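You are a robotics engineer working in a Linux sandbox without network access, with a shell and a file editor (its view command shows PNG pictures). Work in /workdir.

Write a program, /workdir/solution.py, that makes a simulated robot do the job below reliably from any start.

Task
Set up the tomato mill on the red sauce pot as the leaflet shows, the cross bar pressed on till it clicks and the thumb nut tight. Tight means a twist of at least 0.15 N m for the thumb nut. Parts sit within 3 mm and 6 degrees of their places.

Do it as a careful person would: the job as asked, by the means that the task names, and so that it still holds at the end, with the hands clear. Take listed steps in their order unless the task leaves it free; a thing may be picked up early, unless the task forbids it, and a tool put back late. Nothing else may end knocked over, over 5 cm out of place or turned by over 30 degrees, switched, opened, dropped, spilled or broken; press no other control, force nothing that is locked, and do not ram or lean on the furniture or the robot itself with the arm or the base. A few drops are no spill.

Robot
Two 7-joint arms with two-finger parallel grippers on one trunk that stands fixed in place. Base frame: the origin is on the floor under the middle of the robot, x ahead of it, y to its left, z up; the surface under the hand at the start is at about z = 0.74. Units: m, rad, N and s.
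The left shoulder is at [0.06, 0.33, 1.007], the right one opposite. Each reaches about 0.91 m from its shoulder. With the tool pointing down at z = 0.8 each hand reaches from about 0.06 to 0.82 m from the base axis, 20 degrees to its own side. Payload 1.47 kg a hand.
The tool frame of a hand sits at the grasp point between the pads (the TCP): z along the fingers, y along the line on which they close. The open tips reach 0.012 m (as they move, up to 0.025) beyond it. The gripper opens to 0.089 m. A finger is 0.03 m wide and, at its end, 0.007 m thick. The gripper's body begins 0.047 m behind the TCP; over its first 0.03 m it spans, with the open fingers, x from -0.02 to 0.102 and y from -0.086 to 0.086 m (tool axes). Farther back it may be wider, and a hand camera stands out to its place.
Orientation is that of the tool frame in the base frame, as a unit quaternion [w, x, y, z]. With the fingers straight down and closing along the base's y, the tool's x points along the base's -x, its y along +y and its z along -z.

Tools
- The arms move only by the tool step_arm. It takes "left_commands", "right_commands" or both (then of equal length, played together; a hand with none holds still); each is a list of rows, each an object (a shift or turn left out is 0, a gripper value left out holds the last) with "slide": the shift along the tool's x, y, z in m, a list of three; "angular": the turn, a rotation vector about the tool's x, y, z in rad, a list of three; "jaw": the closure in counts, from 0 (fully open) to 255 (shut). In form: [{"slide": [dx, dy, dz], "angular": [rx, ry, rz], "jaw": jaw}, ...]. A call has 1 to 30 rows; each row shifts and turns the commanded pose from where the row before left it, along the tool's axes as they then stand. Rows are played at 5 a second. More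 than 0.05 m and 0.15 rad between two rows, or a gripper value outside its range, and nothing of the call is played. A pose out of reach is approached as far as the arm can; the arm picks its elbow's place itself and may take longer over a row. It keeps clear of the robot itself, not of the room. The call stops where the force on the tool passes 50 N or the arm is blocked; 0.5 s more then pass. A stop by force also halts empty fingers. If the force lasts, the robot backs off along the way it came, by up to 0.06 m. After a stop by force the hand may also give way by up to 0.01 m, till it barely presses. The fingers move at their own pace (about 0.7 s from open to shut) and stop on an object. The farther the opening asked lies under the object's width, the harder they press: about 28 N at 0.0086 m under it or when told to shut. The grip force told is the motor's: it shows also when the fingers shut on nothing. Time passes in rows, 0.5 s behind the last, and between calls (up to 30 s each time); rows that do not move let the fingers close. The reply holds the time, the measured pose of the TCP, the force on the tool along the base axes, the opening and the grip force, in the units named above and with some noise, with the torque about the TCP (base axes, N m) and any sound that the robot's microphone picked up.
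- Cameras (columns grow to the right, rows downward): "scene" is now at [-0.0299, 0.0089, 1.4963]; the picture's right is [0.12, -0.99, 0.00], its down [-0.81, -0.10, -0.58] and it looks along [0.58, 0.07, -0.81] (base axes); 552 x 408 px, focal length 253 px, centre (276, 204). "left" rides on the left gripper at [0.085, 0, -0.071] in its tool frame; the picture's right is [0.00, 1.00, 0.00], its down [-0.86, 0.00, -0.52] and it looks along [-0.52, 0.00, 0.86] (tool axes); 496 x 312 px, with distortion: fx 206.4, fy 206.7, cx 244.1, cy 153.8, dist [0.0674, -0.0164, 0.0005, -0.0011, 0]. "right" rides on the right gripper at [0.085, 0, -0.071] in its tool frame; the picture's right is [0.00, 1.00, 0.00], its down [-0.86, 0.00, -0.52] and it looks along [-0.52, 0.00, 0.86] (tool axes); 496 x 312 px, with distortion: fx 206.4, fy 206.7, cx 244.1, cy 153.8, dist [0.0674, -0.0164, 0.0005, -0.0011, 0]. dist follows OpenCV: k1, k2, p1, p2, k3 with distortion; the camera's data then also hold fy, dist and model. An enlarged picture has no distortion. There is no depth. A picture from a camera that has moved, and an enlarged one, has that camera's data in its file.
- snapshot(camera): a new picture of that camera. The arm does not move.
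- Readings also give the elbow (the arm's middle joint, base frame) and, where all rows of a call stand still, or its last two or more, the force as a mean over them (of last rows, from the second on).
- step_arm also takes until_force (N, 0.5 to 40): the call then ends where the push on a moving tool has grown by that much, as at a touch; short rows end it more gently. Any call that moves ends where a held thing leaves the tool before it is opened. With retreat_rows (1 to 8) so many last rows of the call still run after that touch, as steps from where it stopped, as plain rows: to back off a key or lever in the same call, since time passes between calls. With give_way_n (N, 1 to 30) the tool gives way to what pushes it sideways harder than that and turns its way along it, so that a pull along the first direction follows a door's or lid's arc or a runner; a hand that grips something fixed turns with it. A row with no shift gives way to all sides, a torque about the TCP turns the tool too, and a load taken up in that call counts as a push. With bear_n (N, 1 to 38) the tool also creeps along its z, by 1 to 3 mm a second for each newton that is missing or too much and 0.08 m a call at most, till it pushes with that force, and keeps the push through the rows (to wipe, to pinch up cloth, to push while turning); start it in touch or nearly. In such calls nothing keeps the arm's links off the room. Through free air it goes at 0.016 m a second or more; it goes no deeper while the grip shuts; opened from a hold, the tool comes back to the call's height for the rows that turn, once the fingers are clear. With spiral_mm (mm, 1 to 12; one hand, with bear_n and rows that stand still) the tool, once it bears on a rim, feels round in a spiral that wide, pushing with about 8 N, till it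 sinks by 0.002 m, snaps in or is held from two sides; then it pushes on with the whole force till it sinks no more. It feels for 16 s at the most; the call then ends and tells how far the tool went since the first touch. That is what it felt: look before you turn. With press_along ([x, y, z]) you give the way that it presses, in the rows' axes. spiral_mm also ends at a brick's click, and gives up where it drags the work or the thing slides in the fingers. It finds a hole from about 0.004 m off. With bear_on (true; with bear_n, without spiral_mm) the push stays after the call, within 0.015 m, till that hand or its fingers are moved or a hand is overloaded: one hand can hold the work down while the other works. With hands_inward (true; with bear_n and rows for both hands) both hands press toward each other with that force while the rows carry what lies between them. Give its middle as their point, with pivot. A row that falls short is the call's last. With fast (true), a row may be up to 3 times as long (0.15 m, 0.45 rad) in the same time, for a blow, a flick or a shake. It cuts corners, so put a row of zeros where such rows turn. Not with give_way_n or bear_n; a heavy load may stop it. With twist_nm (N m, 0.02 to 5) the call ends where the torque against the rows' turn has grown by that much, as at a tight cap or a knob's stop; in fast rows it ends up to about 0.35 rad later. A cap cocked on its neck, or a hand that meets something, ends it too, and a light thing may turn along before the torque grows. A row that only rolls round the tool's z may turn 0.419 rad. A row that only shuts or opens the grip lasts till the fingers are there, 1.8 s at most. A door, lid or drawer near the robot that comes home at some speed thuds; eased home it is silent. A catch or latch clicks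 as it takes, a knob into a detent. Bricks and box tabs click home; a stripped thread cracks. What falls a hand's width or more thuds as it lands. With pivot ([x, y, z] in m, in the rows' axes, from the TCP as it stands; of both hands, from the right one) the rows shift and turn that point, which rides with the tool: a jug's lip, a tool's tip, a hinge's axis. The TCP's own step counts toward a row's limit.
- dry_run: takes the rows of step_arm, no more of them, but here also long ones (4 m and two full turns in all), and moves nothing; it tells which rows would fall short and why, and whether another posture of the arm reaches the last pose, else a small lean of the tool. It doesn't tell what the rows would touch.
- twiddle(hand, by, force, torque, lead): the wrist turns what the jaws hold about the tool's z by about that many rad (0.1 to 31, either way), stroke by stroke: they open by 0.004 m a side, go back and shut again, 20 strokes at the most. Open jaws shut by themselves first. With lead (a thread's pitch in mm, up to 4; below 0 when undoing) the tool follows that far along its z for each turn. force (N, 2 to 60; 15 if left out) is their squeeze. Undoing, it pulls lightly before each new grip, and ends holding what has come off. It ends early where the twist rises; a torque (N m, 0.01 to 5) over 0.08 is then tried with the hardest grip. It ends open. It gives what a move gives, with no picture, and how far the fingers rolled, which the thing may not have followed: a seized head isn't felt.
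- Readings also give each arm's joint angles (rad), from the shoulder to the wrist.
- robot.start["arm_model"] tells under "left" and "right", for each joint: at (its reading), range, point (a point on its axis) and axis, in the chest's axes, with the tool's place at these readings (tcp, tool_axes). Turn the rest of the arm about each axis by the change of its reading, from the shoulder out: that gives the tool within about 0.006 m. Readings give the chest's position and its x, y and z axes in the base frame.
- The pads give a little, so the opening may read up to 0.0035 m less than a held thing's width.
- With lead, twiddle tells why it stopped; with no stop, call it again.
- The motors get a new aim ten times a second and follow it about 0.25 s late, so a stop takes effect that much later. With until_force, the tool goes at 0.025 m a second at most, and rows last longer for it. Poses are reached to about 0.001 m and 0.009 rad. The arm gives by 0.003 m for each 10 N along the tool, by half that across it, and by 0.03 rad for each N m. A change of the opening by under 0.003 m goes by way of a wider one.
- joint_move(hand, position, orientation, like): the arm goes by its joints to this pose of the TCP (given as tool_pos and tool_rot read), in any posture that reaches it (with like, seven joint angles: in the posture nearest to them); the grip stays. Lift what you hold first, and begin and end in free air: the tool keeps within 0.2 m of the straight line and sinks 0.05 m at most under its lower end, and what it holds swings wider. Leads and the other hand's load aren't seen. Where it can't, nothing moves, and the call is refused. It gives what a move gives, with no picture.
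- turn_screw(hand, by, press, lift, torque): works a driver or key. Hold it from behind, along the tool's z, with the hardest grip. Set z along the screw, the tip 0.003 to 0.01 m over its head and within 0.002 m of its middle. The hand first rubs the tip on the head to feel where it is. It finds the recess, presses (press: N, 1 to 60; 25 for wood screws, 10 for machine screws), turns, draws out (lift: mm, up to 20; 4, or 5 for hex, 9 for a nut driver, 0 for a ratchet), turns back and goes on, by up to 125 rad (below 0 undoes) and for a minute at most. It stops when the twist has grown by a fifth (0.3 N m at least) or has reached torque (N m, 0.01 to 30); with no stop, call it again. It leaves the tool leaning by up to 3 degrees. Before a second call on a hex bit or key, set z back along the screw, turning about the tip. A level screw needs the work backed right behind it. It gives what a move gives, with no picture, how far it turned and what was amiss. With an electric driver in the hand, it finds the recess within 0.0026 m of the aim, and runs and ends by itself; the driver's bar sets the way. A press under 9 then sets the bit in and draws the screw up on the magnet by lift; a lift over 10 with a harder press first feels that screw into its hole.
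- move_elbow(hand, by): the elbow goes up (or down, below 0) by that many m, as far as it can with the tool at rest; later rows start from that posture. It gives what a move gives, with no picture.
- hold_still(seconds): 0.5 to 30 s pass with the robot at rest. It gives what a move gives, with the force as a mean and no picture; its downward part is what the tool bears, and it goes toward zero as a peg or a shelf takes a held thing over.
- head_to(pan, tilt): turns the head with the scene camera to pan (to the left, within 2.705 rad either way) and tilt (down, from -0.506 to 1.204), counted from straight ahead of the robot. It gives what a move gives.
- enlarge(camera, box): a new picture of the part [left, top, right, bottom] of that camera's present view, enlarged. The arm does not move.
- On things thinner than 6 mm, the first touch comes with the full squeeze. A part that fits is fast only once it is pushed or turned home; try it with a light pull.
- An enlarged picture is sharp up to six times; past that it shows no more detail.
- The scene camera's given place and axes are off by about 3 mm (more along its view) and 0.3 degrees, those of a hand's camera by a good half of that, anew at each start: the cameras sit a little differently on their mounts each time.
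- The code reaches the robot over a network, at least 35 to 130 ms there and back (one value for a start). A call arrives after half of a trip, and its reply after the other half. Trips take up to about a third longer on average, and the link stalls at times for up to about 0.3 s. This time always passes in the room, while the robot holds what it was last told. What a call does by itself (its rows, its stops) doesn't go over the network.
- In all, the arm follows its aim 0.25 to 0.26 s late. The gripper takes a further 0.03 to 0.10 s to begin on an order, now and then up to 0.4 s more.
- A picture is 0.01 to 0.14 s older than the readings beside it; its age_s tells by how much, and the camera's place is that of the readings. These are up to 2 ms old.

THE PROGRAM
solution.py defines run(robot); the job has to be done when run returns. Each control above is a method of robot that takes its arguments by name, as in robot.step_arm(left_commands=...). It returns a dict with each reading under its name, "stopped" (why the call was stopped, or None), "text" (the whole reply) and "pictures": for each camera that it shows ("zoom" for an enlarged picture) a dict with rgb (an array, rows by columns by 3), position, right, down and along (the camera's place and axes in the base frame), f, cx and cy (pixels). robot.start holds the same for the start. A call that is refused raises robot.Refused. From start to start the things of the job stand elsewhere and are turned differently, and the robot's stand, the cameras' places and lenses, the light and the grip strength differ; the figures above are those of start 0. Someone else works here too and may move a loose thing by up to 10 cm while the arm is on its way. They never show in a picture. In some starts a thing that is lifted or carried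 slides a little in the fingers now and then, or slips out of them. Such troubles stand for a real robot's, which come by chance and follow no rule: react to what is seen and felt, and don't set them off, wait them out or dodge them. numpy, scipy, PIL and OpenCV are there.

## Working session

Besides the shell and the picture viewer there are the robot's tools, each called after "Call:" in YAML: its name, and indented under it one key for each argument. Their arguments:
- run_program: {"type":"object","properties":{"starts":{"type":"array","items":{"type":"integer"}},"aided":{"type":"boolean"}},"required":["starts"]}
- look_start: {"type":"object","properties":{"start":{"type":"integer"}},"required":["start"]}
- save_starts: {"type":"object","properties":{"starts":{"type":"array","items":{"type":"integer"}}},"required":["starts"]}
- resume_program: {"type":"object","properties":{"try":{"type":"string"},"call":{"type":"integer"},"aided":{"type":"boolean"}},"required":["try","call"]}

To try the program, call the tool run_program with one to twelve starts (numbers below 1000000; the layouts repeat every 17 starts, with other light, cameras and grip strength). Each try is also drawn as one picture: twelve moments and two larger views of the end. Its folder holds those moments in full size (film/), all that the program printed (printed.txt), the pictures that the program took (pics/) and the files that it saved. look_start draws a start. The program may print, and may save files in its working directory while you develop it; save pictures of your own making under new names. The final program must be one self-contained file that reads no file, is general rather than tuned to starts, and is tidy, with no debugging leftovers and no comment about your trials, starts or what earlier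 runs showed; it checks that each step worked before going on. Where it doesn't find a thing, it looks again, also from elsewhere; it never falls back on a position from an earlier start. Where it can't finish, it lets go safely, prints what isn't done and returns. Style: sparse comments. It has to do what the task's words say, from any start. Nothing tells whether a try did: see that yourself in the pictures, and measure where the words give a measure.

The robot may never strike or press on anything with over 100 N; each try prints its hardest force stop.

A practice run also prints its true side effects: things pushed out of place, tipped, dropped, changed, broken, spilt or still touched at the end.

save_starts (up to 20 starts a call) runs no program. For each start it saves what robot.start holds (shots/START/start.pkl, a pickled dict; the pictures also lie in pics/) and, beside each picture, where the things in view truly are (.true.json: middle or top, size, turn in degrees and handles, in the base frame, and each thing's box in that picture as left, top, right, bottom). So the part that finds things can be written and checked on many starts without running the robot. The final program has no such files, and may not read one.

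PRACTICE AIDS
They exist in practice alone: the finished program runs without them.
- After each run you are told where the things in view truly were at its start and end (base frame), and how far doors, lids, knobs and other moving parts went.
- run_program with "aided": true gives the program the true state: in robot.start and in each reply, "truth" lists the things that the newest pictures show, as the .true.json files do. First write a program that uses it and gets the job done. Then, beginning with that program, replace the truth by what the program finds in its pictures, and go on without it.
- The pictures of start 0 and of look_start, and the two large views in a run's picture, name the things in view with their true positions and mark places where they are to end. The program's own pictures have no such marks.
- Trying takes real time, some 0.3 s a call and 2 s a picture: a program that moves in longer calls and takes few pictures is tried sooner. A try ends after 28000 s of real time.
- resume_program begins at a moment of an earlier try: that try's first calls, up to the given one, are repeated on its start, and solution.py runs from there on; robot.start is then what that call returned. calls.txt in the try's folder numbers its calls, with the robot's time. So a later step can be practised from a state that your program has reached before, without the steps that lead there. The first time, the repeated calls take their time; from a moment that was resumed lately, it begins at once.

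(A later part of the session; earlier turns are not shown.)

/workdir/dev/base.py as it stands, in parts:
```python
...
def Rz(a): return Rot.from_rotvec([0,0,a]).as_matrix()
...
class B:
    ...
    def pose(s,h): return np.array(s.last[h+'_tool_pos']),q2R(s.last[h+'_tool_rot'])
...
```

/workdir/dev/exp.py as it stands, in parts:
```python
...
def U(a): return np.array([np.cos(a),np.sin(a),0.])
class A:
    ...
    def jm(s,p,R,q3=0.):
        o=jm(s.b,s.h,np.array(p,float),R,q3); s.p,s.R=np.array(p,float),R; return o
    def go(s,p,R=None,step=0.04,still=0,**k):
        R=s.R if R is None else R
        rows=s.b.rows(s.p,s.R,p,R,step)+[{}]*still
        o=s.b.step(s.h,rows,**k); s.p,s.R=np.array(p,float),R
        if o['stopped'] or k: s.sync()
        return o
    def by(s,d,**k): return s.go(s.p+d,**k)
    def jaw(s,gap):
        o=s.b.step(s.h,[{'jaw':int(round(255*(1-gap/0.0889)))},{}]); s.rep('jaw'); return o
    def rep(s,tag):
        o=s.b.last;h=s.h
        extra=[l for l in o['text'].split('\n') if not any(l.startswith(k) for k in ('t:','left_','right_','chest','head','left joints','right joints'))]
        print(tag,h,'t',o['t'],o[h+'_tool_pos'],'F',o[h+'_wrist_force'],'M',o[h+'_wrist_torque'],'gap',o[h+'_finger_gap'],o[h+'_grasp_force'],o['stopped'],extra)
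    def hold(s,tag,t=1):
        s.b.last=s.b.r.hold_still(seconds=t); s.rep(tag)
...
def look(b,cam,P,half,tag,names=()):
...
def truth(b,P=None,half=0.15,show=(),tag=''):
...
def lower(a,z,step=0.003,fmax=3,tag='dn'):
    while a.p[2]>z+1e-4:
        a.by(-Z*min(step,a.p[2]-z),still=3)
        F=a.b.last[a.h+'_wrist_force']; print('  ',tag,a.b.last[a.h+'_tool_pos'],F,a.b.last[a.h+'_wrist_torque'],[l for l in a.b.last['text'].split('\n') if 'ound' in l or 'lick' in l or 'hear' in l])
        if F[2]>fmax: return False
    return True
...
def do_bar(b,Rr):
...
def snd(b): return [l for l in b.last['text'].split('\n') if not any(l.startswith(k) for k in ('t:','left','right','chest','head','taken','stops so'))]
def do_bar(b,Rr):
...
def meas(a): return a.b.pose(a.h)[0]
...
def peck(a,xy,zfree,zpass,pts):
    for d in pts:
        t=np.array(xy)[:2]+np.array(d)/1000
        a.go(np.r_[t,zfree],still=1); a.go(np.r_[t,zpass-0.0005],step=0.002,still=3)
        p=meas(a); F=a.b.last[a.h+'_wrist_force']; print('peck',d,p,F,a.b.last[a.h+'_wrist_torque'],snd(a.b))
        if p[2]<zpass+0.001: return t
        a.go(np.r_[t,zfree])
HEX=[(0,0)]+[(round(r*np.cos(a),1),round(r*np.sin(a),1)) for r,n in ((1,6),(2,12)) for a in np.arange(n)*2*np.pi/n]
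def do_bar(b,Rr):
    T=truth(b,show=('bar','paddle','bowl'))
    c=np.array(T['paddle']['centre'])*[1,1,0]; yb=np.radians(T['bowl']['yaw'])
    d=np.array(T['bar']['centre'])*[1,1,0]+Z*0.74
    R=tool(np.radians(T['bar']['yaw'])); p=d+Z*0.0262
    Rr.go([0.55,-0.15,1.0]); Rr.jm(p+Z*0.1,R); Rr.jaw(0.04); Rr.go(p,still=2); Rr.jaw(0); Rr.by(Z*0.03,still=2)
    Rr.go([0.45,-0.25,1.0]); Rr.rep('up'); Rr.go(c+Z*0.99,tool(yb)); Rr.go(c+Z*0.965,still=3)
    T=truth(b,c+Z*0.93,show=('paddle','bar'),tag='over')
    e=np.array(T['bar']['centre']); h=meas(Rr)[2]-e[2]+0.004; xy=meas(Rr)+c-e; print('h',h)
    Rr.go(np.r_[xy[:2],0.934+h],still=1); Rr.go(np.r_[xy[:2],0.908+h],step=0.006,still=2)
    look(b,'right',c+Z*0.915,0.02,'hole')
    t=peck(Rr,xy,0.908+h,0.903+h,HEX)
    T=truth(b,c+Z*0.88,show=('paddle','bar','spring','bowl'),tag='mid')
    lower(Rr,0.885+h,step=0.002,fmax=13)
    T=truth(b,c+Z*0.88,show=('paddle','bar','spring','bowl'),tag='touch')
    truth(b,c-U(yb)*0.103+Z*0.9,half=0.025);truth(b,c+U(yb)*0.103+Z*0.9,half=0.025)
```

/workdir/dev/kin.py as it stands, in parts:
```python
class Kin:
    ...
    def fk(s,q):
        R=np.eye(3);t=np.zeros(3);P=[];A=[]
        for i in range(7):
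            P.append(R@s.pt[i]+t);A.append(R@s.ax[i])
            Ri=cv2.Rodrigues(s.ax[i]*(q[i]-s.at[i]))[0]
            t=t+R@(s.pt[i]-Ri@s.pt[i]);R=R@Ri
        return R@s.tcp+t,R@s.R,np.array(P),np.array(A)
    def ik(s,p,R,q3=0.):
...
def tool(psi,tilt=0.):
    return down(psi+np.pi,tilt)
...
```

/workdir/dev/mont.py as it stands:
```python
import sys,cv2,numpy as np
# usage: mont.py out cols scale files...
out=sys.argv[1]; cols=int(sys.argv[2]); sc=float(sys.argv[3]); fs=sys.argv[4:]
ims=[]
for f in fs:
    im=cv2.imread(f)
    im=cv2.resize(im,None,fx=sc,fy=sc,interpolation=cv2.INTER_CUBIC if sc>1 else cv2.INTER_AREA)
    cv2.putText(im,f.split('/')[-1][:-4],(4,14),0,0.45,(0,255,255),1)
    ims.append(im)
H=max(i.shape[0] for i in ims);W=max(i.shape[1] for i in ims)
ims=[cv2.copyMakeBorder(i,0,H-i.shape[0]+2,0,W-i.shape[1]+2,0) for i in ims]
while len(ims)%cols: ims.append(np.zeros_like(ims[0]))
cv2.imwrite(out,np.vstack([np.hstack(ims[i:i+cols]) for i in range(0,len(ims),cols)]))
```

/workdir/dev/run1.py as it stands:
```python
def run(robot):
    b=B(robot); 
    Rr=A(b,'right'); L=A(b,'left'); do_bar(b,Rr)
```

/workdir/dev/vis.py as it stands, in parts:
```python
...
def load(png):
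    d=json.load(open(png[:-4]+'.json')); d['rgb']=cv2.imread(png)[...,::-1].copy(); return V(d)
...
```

```bash
cd /workdir; cat runs/016_start17/printed.txt | cut -c1-200 | head -20; tail -1 runs/016_start17/calls.txt;  python3 dev/mont.py pics/a.png 3 0.9 runs/016_start17/pics/*zoom.png
```

```text
     bar [0.402, -0.346, 0.744] yaw 26.0 tilt 0 [0.74, 0.748]
     paddle [0.593, 0.064, 0.871] yaw 93.0 tilt 0 [0.811, 0.931]
     bowl [0.541, 0.069, 0.852] yaw 82.0 tilt 0 [0.804, 0.901]
right jm err mm [-0.1 -0.1  0.3] mrad [ 4.3 -1.   0.3] [ 0.03 -0.   -0.03  0.   -0.   -0.   -0.  ] None t 138.0
jaw right t 139.2 [0.402, -0.346, 0.8666] F [-0.2, -0.1, -1.6] M [-0.01, 0.0, -0.03] gap 0.0403 0.1 None []
jaw right t 142.1 [0.4001, -0.3458, 0.7658] F [-0.6, 0.2, 0.2] M [0.03, -0.07, -0.04] gap 0.0241 21.2 None []
up right t 145.1 [0.4487, -0.2514, 0.9999] F [-0.7, -0.3, -1.0] M [0.02, 0.03, 0.0] gap 0.0241 21.6 None []
    over paddle [0.593, 0.064, 0.871] yaw 93.0 tilt 0 [0.811, 0.931]
    over bar [0.594, 0.064, 0.943] yaw 82.0 tilt 0 [0.939, 0.948]
h 0.02600000000000002
peck (0, 0) [0.5928 0.0619 0.9316] [0.0, -0.3, 2.9] [-0.02, 0.01, -0.03] []
peck (np.float64(1.0), np.float64(0.0)) [0.5939 0.0616 0.9317] [-0.4, -0.5, 2.9] [-0.01, 0.01, -0.01] []
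peck (np.float64(0.5), np.float64(0.9)) [0.5937 0.0634 0.9284] [0.5, -1.0, -0.8] [-0.03, -0.01, 0.0] []
    mid paddle [0.593, 0.064, 0.871] yaw 93.0 tilt 0 [0.811, 0.932]
    mid bar [0.594, 0.065, 0.907] yaw 82.0 tilt 0 [0.902, 0.911]
    mid spring [0.593, 0.065, 0.871] yaw 88.0 tilt 0 [0.854, 0.887]
    mid bowl [0.541, 0.069, 0.852] yaw 82.0 tilt 0 [0.804, 0.901]
   dn [0.5938, 0.062, 0.9264] [0.0, -0.6, -0.5] [0.04, 0.0, 0.01] []
   dn [0.5941, 0.0622, 0.9262] [0.1, -0.7, 1.6] [0.04, 0.0, 0.01] []
   dn [0.5941, 0.0621, 0.926] [-1.6, -2.6, 4.9] [0.04, 0.03, 0.05] []
147 173.5 s enlarge
```

View /workdir/pics/a.png

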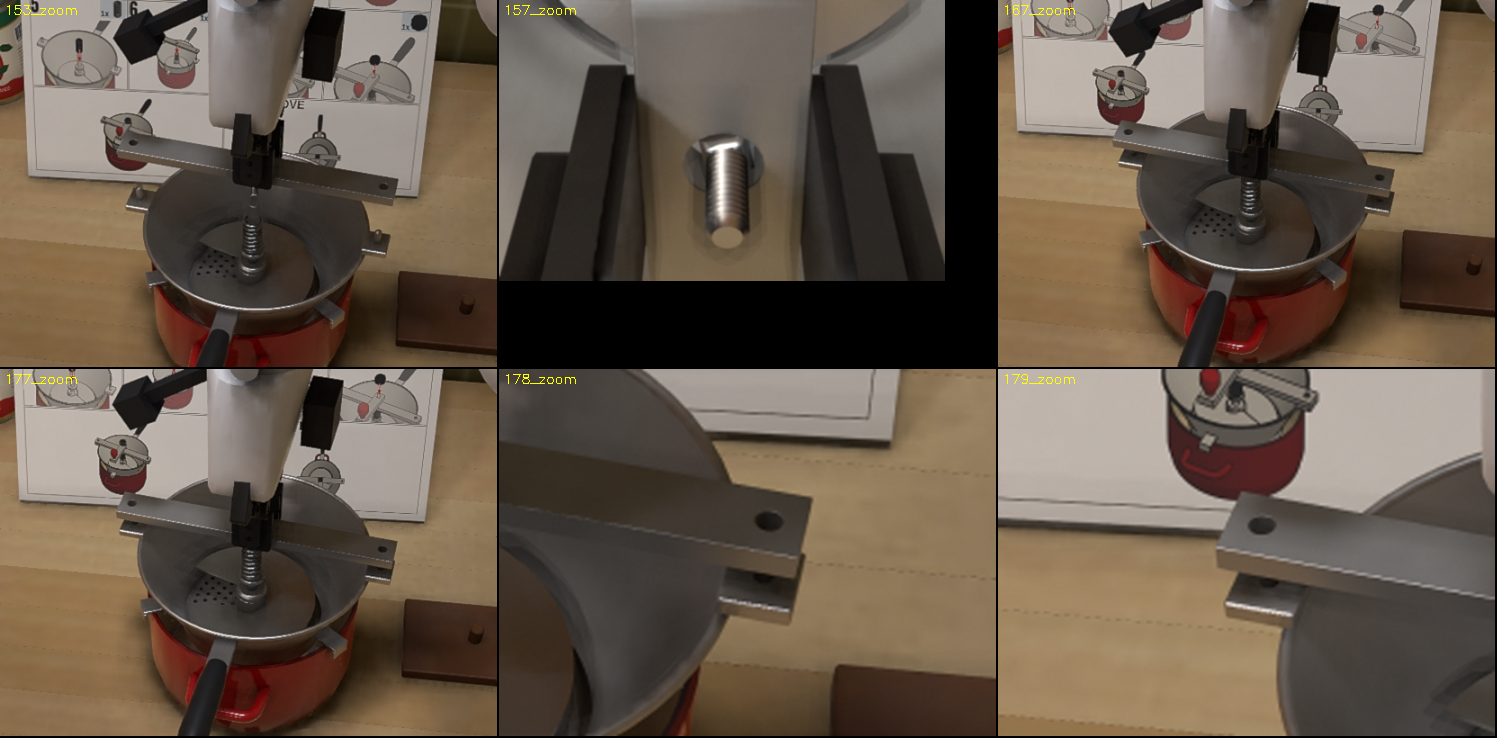

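```bash
cd /workdir; cat >> dev/exp.py <<'EOF'
def comply(a,zend,fmax,n=30,dz=0.001):
    for i in range(n):
        F=np.array(a.b.last[a.h+'_wrist_force']); M=np.array(a.b.last[a.h+'_wrist_torque'])
        d=np.r_[F[:2]*0.00015*(np.linalg.norm(F[:2])>1),-dz*(F[2]<fmax)]
        a.go(a.p+d,Rz(M[2]*0.045*(abs(M[2])>0.04))@a.R,still=3)
        p,R=a.b.pose(a.h); print('c',p,round(np.degrees(np.arctan2(R[1,0],R[0,0])),2),a.b.last[a.h+'_wrist_force'],a.b.last[a.h+'_wrist_torque'],snd(a.b))
        if p[2]<zend: break
EOF
python3 - <<'EOF'
s=open('/workdir/dev/exp.py').read()
s=s.replace("    lower(Rr,0.885+h,step=0.002,fmax=13)\n","    comply(Rr,0.886+h,11,n=32,dz=0.0015)\n")
open('/workdir/dev/exp.py','w').write(s)
EOF
cat dev/base.py dev/kin.py dev/exp.py dev/run1.py > solution.py
```

```text
(no output)
```

Call:
resume_program:
  try: "013_start17"
  call: 113
  aided: true

```text
start 17: the program ran to its end; ended at 200 s after 52 calls; force stops 0; side effects: mill bar is still touched; picture: runs/017_start17/film.png
truly, at the start (base frame, m): sauce pot middle [0.592, 0.063, 0.79], turned -6.0 degrees; mill bowl middle [0.451, 0.38, 0.788], turned 61.0 degrees; sieve disc middle [0.363, -0.13, 0.751], turned 104.0 degrees; mill paddle middle [0.557, -0.391, 0.8], turned 154.0 degrees; coil spring middle [0.693, -0.247, 0.757], turned 87.0 degrees; mill crank middle [0.332, -0.242, 0.765], turned -6.0 degrees; cross bar middle [0.402, -0.346, 0.744], turned 26.0 degrees; thumb nut middle [0.55, -0.226, 0.75], turned 13.0 degrees; drying board middle [0.635, -0.185, 0.754], turned -90.0 degrees
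truly, at the end (base frame, m): sauce pot middle [0.592, 0.063, 0.79], turned -6.0 degrees; mill bowl middle [0.541, 0.07, 0.852], turned 82.0 degrees; sieve disc middle [0.593, 0.064, 0.819], turned 78.0 degrees; mill paddle middle [0.593, 0.064, 0.871], turned 93.0 degrees; mill crank middle [0.332, -0.242, 0.765], turned -6.0 degrees; cross bar middle [0.593, 0.063, 0.892], turned 82.0 degrees; thumb nut middle [0.55, -0.226, 0.75], turned 13.0 degrees; tomato mill leaflet middle [0.881, 0.122, 0.873], turned -87.0 degrees; drying board middle [0.635, -0.185, 0.754], turned -90.0 degrees
0.9272] 81.89 [0.3, 0.4, -1.4] [-0.02, -0.02, -0.04] []
c [0.5926 0.0619 0.9261] 81.89 [-0.3, 0.4, -0.3] [-0.03, 0.05, 0.02] []
c [0.5928 0.0616 0.9258] 81.89 [-0.1, -0.6, 2.4] [0.01, 0.0, 0.01] []
c [0.5925 0.0612 0.9253] 81.89 [-1.4, -2.6, 4.8] [-0.07, 0.04, 0.0] []
c [0.5927 0.0614 0.9198] 81.89 [0.8, -0.2, -0.8] [0.02, -0.02, 0.0] []
c [0.5925 0.0616 0.9188] 81.89 [0.1, -0.5, -1.2] [0.03, -0.02, 0.0] []
c [0.5928 0.0614 0.9171] 82.13 [-1.9, -1.6, -0.4] [0.05, 0.03, 0.07] []
c [0.593  0.0619 0.9157] 81.97 [-0.5, -1.7, -0.5] [-0.06, 0.04, -0.02] []
c [0.5921 0.0623 0.915 ] 82.13 [2.3, -1.7, 0.2] [-0.05, 0.06, 0.05] []
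c [0.5926 0.0623 0.9148] 82.13 [-1.2, -1.5, 2.3] [0.0, 0.09, 0.04] []
c [0.5927 0.0614 0.914 ] 82.13 [-1.6, -1.4, 3.8] [-0.07, 0.08, 0.05] ['heard: snap']
c [0.5927 0.0614 0.9139] 82.13 [1.0, -0.9, 4.5] [-0.07, 0.06, -0.16] []
c [0.5926 0.0614 0.9139] 82.13 [0.4, -0.7, 7.5] [-0.11, 0.12, 0.0] []
c [0.5926 0.0614 0.9139] 82.13 [-0.7, -1.2, 9.1] [-0.11, 0.12, 0.01] []
c [0.5926 0.0614 0.9139] 82.14 [-0.8, -1.7, 11.3] [-0.09, 0.15, 0.0] []
c [0.5926 0.0614 0.9139] 82.14 [-0.9, -2.3, 11.3] [-0.1, 0.09, 0.02] []
c [0.5926 0.0614 0.9139] 82.14 [-1.4, -2.6, 11.5] [-0.08, 0.14, 0.02] []
c [0.5925 0.0613 0.9138] 82.14 [0.5, 0.5, 9.9] [-0.03, 0.09, -0.02] []
c [0.5926 0.0613 0.9138] 82.14 [-1.2, -1.1, 13.5] [-0.08, 0.12, -0.04] []
c [0.5926 0.0613 0.9138] 82.14 [-2.2, -2.3, 13.3] [-0.13, 0.11, -0.02] []
c [0.5926 0.0613 0.9138] 82.14 [-2.6, -1.0, 13.6] [-0.07, 0.08, 0.0] []
c [0.5925 0.0613 0.9138] 82.21 [-0.9, -0.6, 12.4] [-0.05, 0.04, -0.04] []
c [0.5925 0.0613 0.9138] 82.21 [0.1, -0.8, 12.1] [-0.06, 0.08, -0.01] []
c [0.5925 0.0613 0.9138] 82.21 [-0.1, -0.8, 12.0] [-0.06, 0.11, -0.05] []
c [0.5925 0.0612 0.9138] 82.21 [0.2, 1.0, 11.8] [-0.04, 0.02, -0.03] []
c [0.5925 0.0612 0.9138] 82.21 [0.3, 0.8, 11.2] [-0.02, 0.08, -0.01] []
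c [0.5925 0.0612 0.9138] 82.21 [-0.3, 1.0, 11.8] [-0.04, 0.07, 0.01] []
c [0.5925 0.0613 0.9138] 82.21 [1.0, -0.2, 11.4] [0.0, 0.09, -0.01] []
c [0.5925 0.0613 0.9137] 82.21 [0.1, 0.9, 11.3] [-0.04, 0.1, -0.03] []
c [0.5925 0.0613 0.9137] 82.21 [1.1, 1.4, 12.0] [-0.04, 0.1, -0.02] []
c [0.5925 0.0613 0.9137] 82.21 [0.3, 0.9, 11.3] [-0.01, 0.09, -0.06] []
    touch paddle [0.593, 0.064, 0.871] yaw 93.0 tilt 1 [0.81, 0.932]
    touch bar [0.593, 0.063, 0.892] yaw 82.0 tilt 0 [0.888, 0.896]
    touch spring [0.593, 0.065, 0.871] yaw 88.0 tilt 1 [0.854, 0.887]
    touch bowl [0.541, 0.07, 0.852] yaw 82.0 tilt 0 [0.804, 0.901]
```

```bash
cd /workdir; cat runs/017_start17/printed.txt | cut -c1-200 | sed -n 8,32p; tail -1 runs/017_start17/calls.txt
```

```text
    over paddle [0.593, 0.064, 0.871] yaw 93.0 tilt 0 [0.811, 0.931]
    over bar [0.594, 0.063, 0.943] yaw 82.0 tilt 0 [0.939, 0.948]
h 0.026199999999999998
peck (0, 0) [0.5921 0.0625 0.9299] [0.2, 0.4, -1.8] [0.01, -0.02, 0.0] []
    mid paddle [0.593, 0.064, 0.871] yaw 93.0 tilt 0 [0.811, 0.931]
    mid bar [0.593, 0.064, 0.908] yaw 82.0 tilt 0 [0.904, 0.912]
    mid spring [0.593, 0.065, 0.871] yaw 88.0 tilt 0 [0.854, 0.887]
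    mid bowl [0.541, 0.069, 0.852] yaw 82.0 tilt 0 [0.804, 0.901]
c [0.5923 0.0622 0.9286] 81.89 [1.3, -0.3, -1.3] [0.0, 0.02, -0.02] []
c [0.5934 0.0616 0.9272] 81.89 [0.3, 0.4, -1.4] [-0.02, -0.02, -0.04] []
c [0.5926 0.0619 0.9261] 81.89 [-0.3, 0.4, -0.3] [-0.03, 0.05, 0.02] []
c [0.5928 0.0616 0.9258] 81.89 [-0.1, -0.6, 2.4] [0.01, 0.0, 0.01] []
c [0.5925 0.0612 0.9253] 81.89 [-1.4, -2.6, 4.8] [-0.07, 0.04, 0.0] []
c [0.5927 0.0614 0.9198] 81.89 [0.8, -0.2, -0.8] [0.02, -0.02, 0.0] []
c [0.5925 0.0616 0.9188] 81.89 [0.1, -0.5, -1.2] [0.03, -0.02, 0.0] []
c [0.5928 0.0614 0.9171] 82.13 [-1.9, -1.6, -0.4] [0.05, 0.03, 0.07] []
c [0.593  0.0619 0.9157] 81.97 [-0.5, -1.7, -0.5] [-0.06, 0.04, -0.02] []
c [0.5921 0.0623 0.915 ] 82.13 [2.3, -1.7, 0.2] [-0.05, 0.06, 0.05] []
c [0.5926 0.0623 0.9148] 82.13 [-1.2, -1.5, 2.3] [0.0, 0.09, 0.04] []
c [0.5927 0.0614 0.914 ] 82.13 [-1.6, -1.4, 3.8] [-0.07, 0.08, 0.05] ['heard: snap']
c [0.5927 0.0614 0.9139] 82.13 [1.0, -0.9, 4.5] [-0.07, 0.06, -0.16] []
c [0.5926 0.0614 0.9139] 82.13 [0.4, -0.7, 7.5] [-0.11, 0.12, 0.0] []
c [0.5926 0.0614 0.9139] 82.13 [-0.7, -1.2, 9.1] [-0.11, 0.12, 0.01] []
c [0.5926 0.0614 0.9139] 82.14 [-0.8, -1.7, 11.3] [-0.09, 0.15, 0.0] []
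c [0.5926 0.0614 0.9139] 82.14 [-0.9, -2.3, 11.3] [-0.1, 0.09, 0.02] []
165 199.8 s enlarge
```

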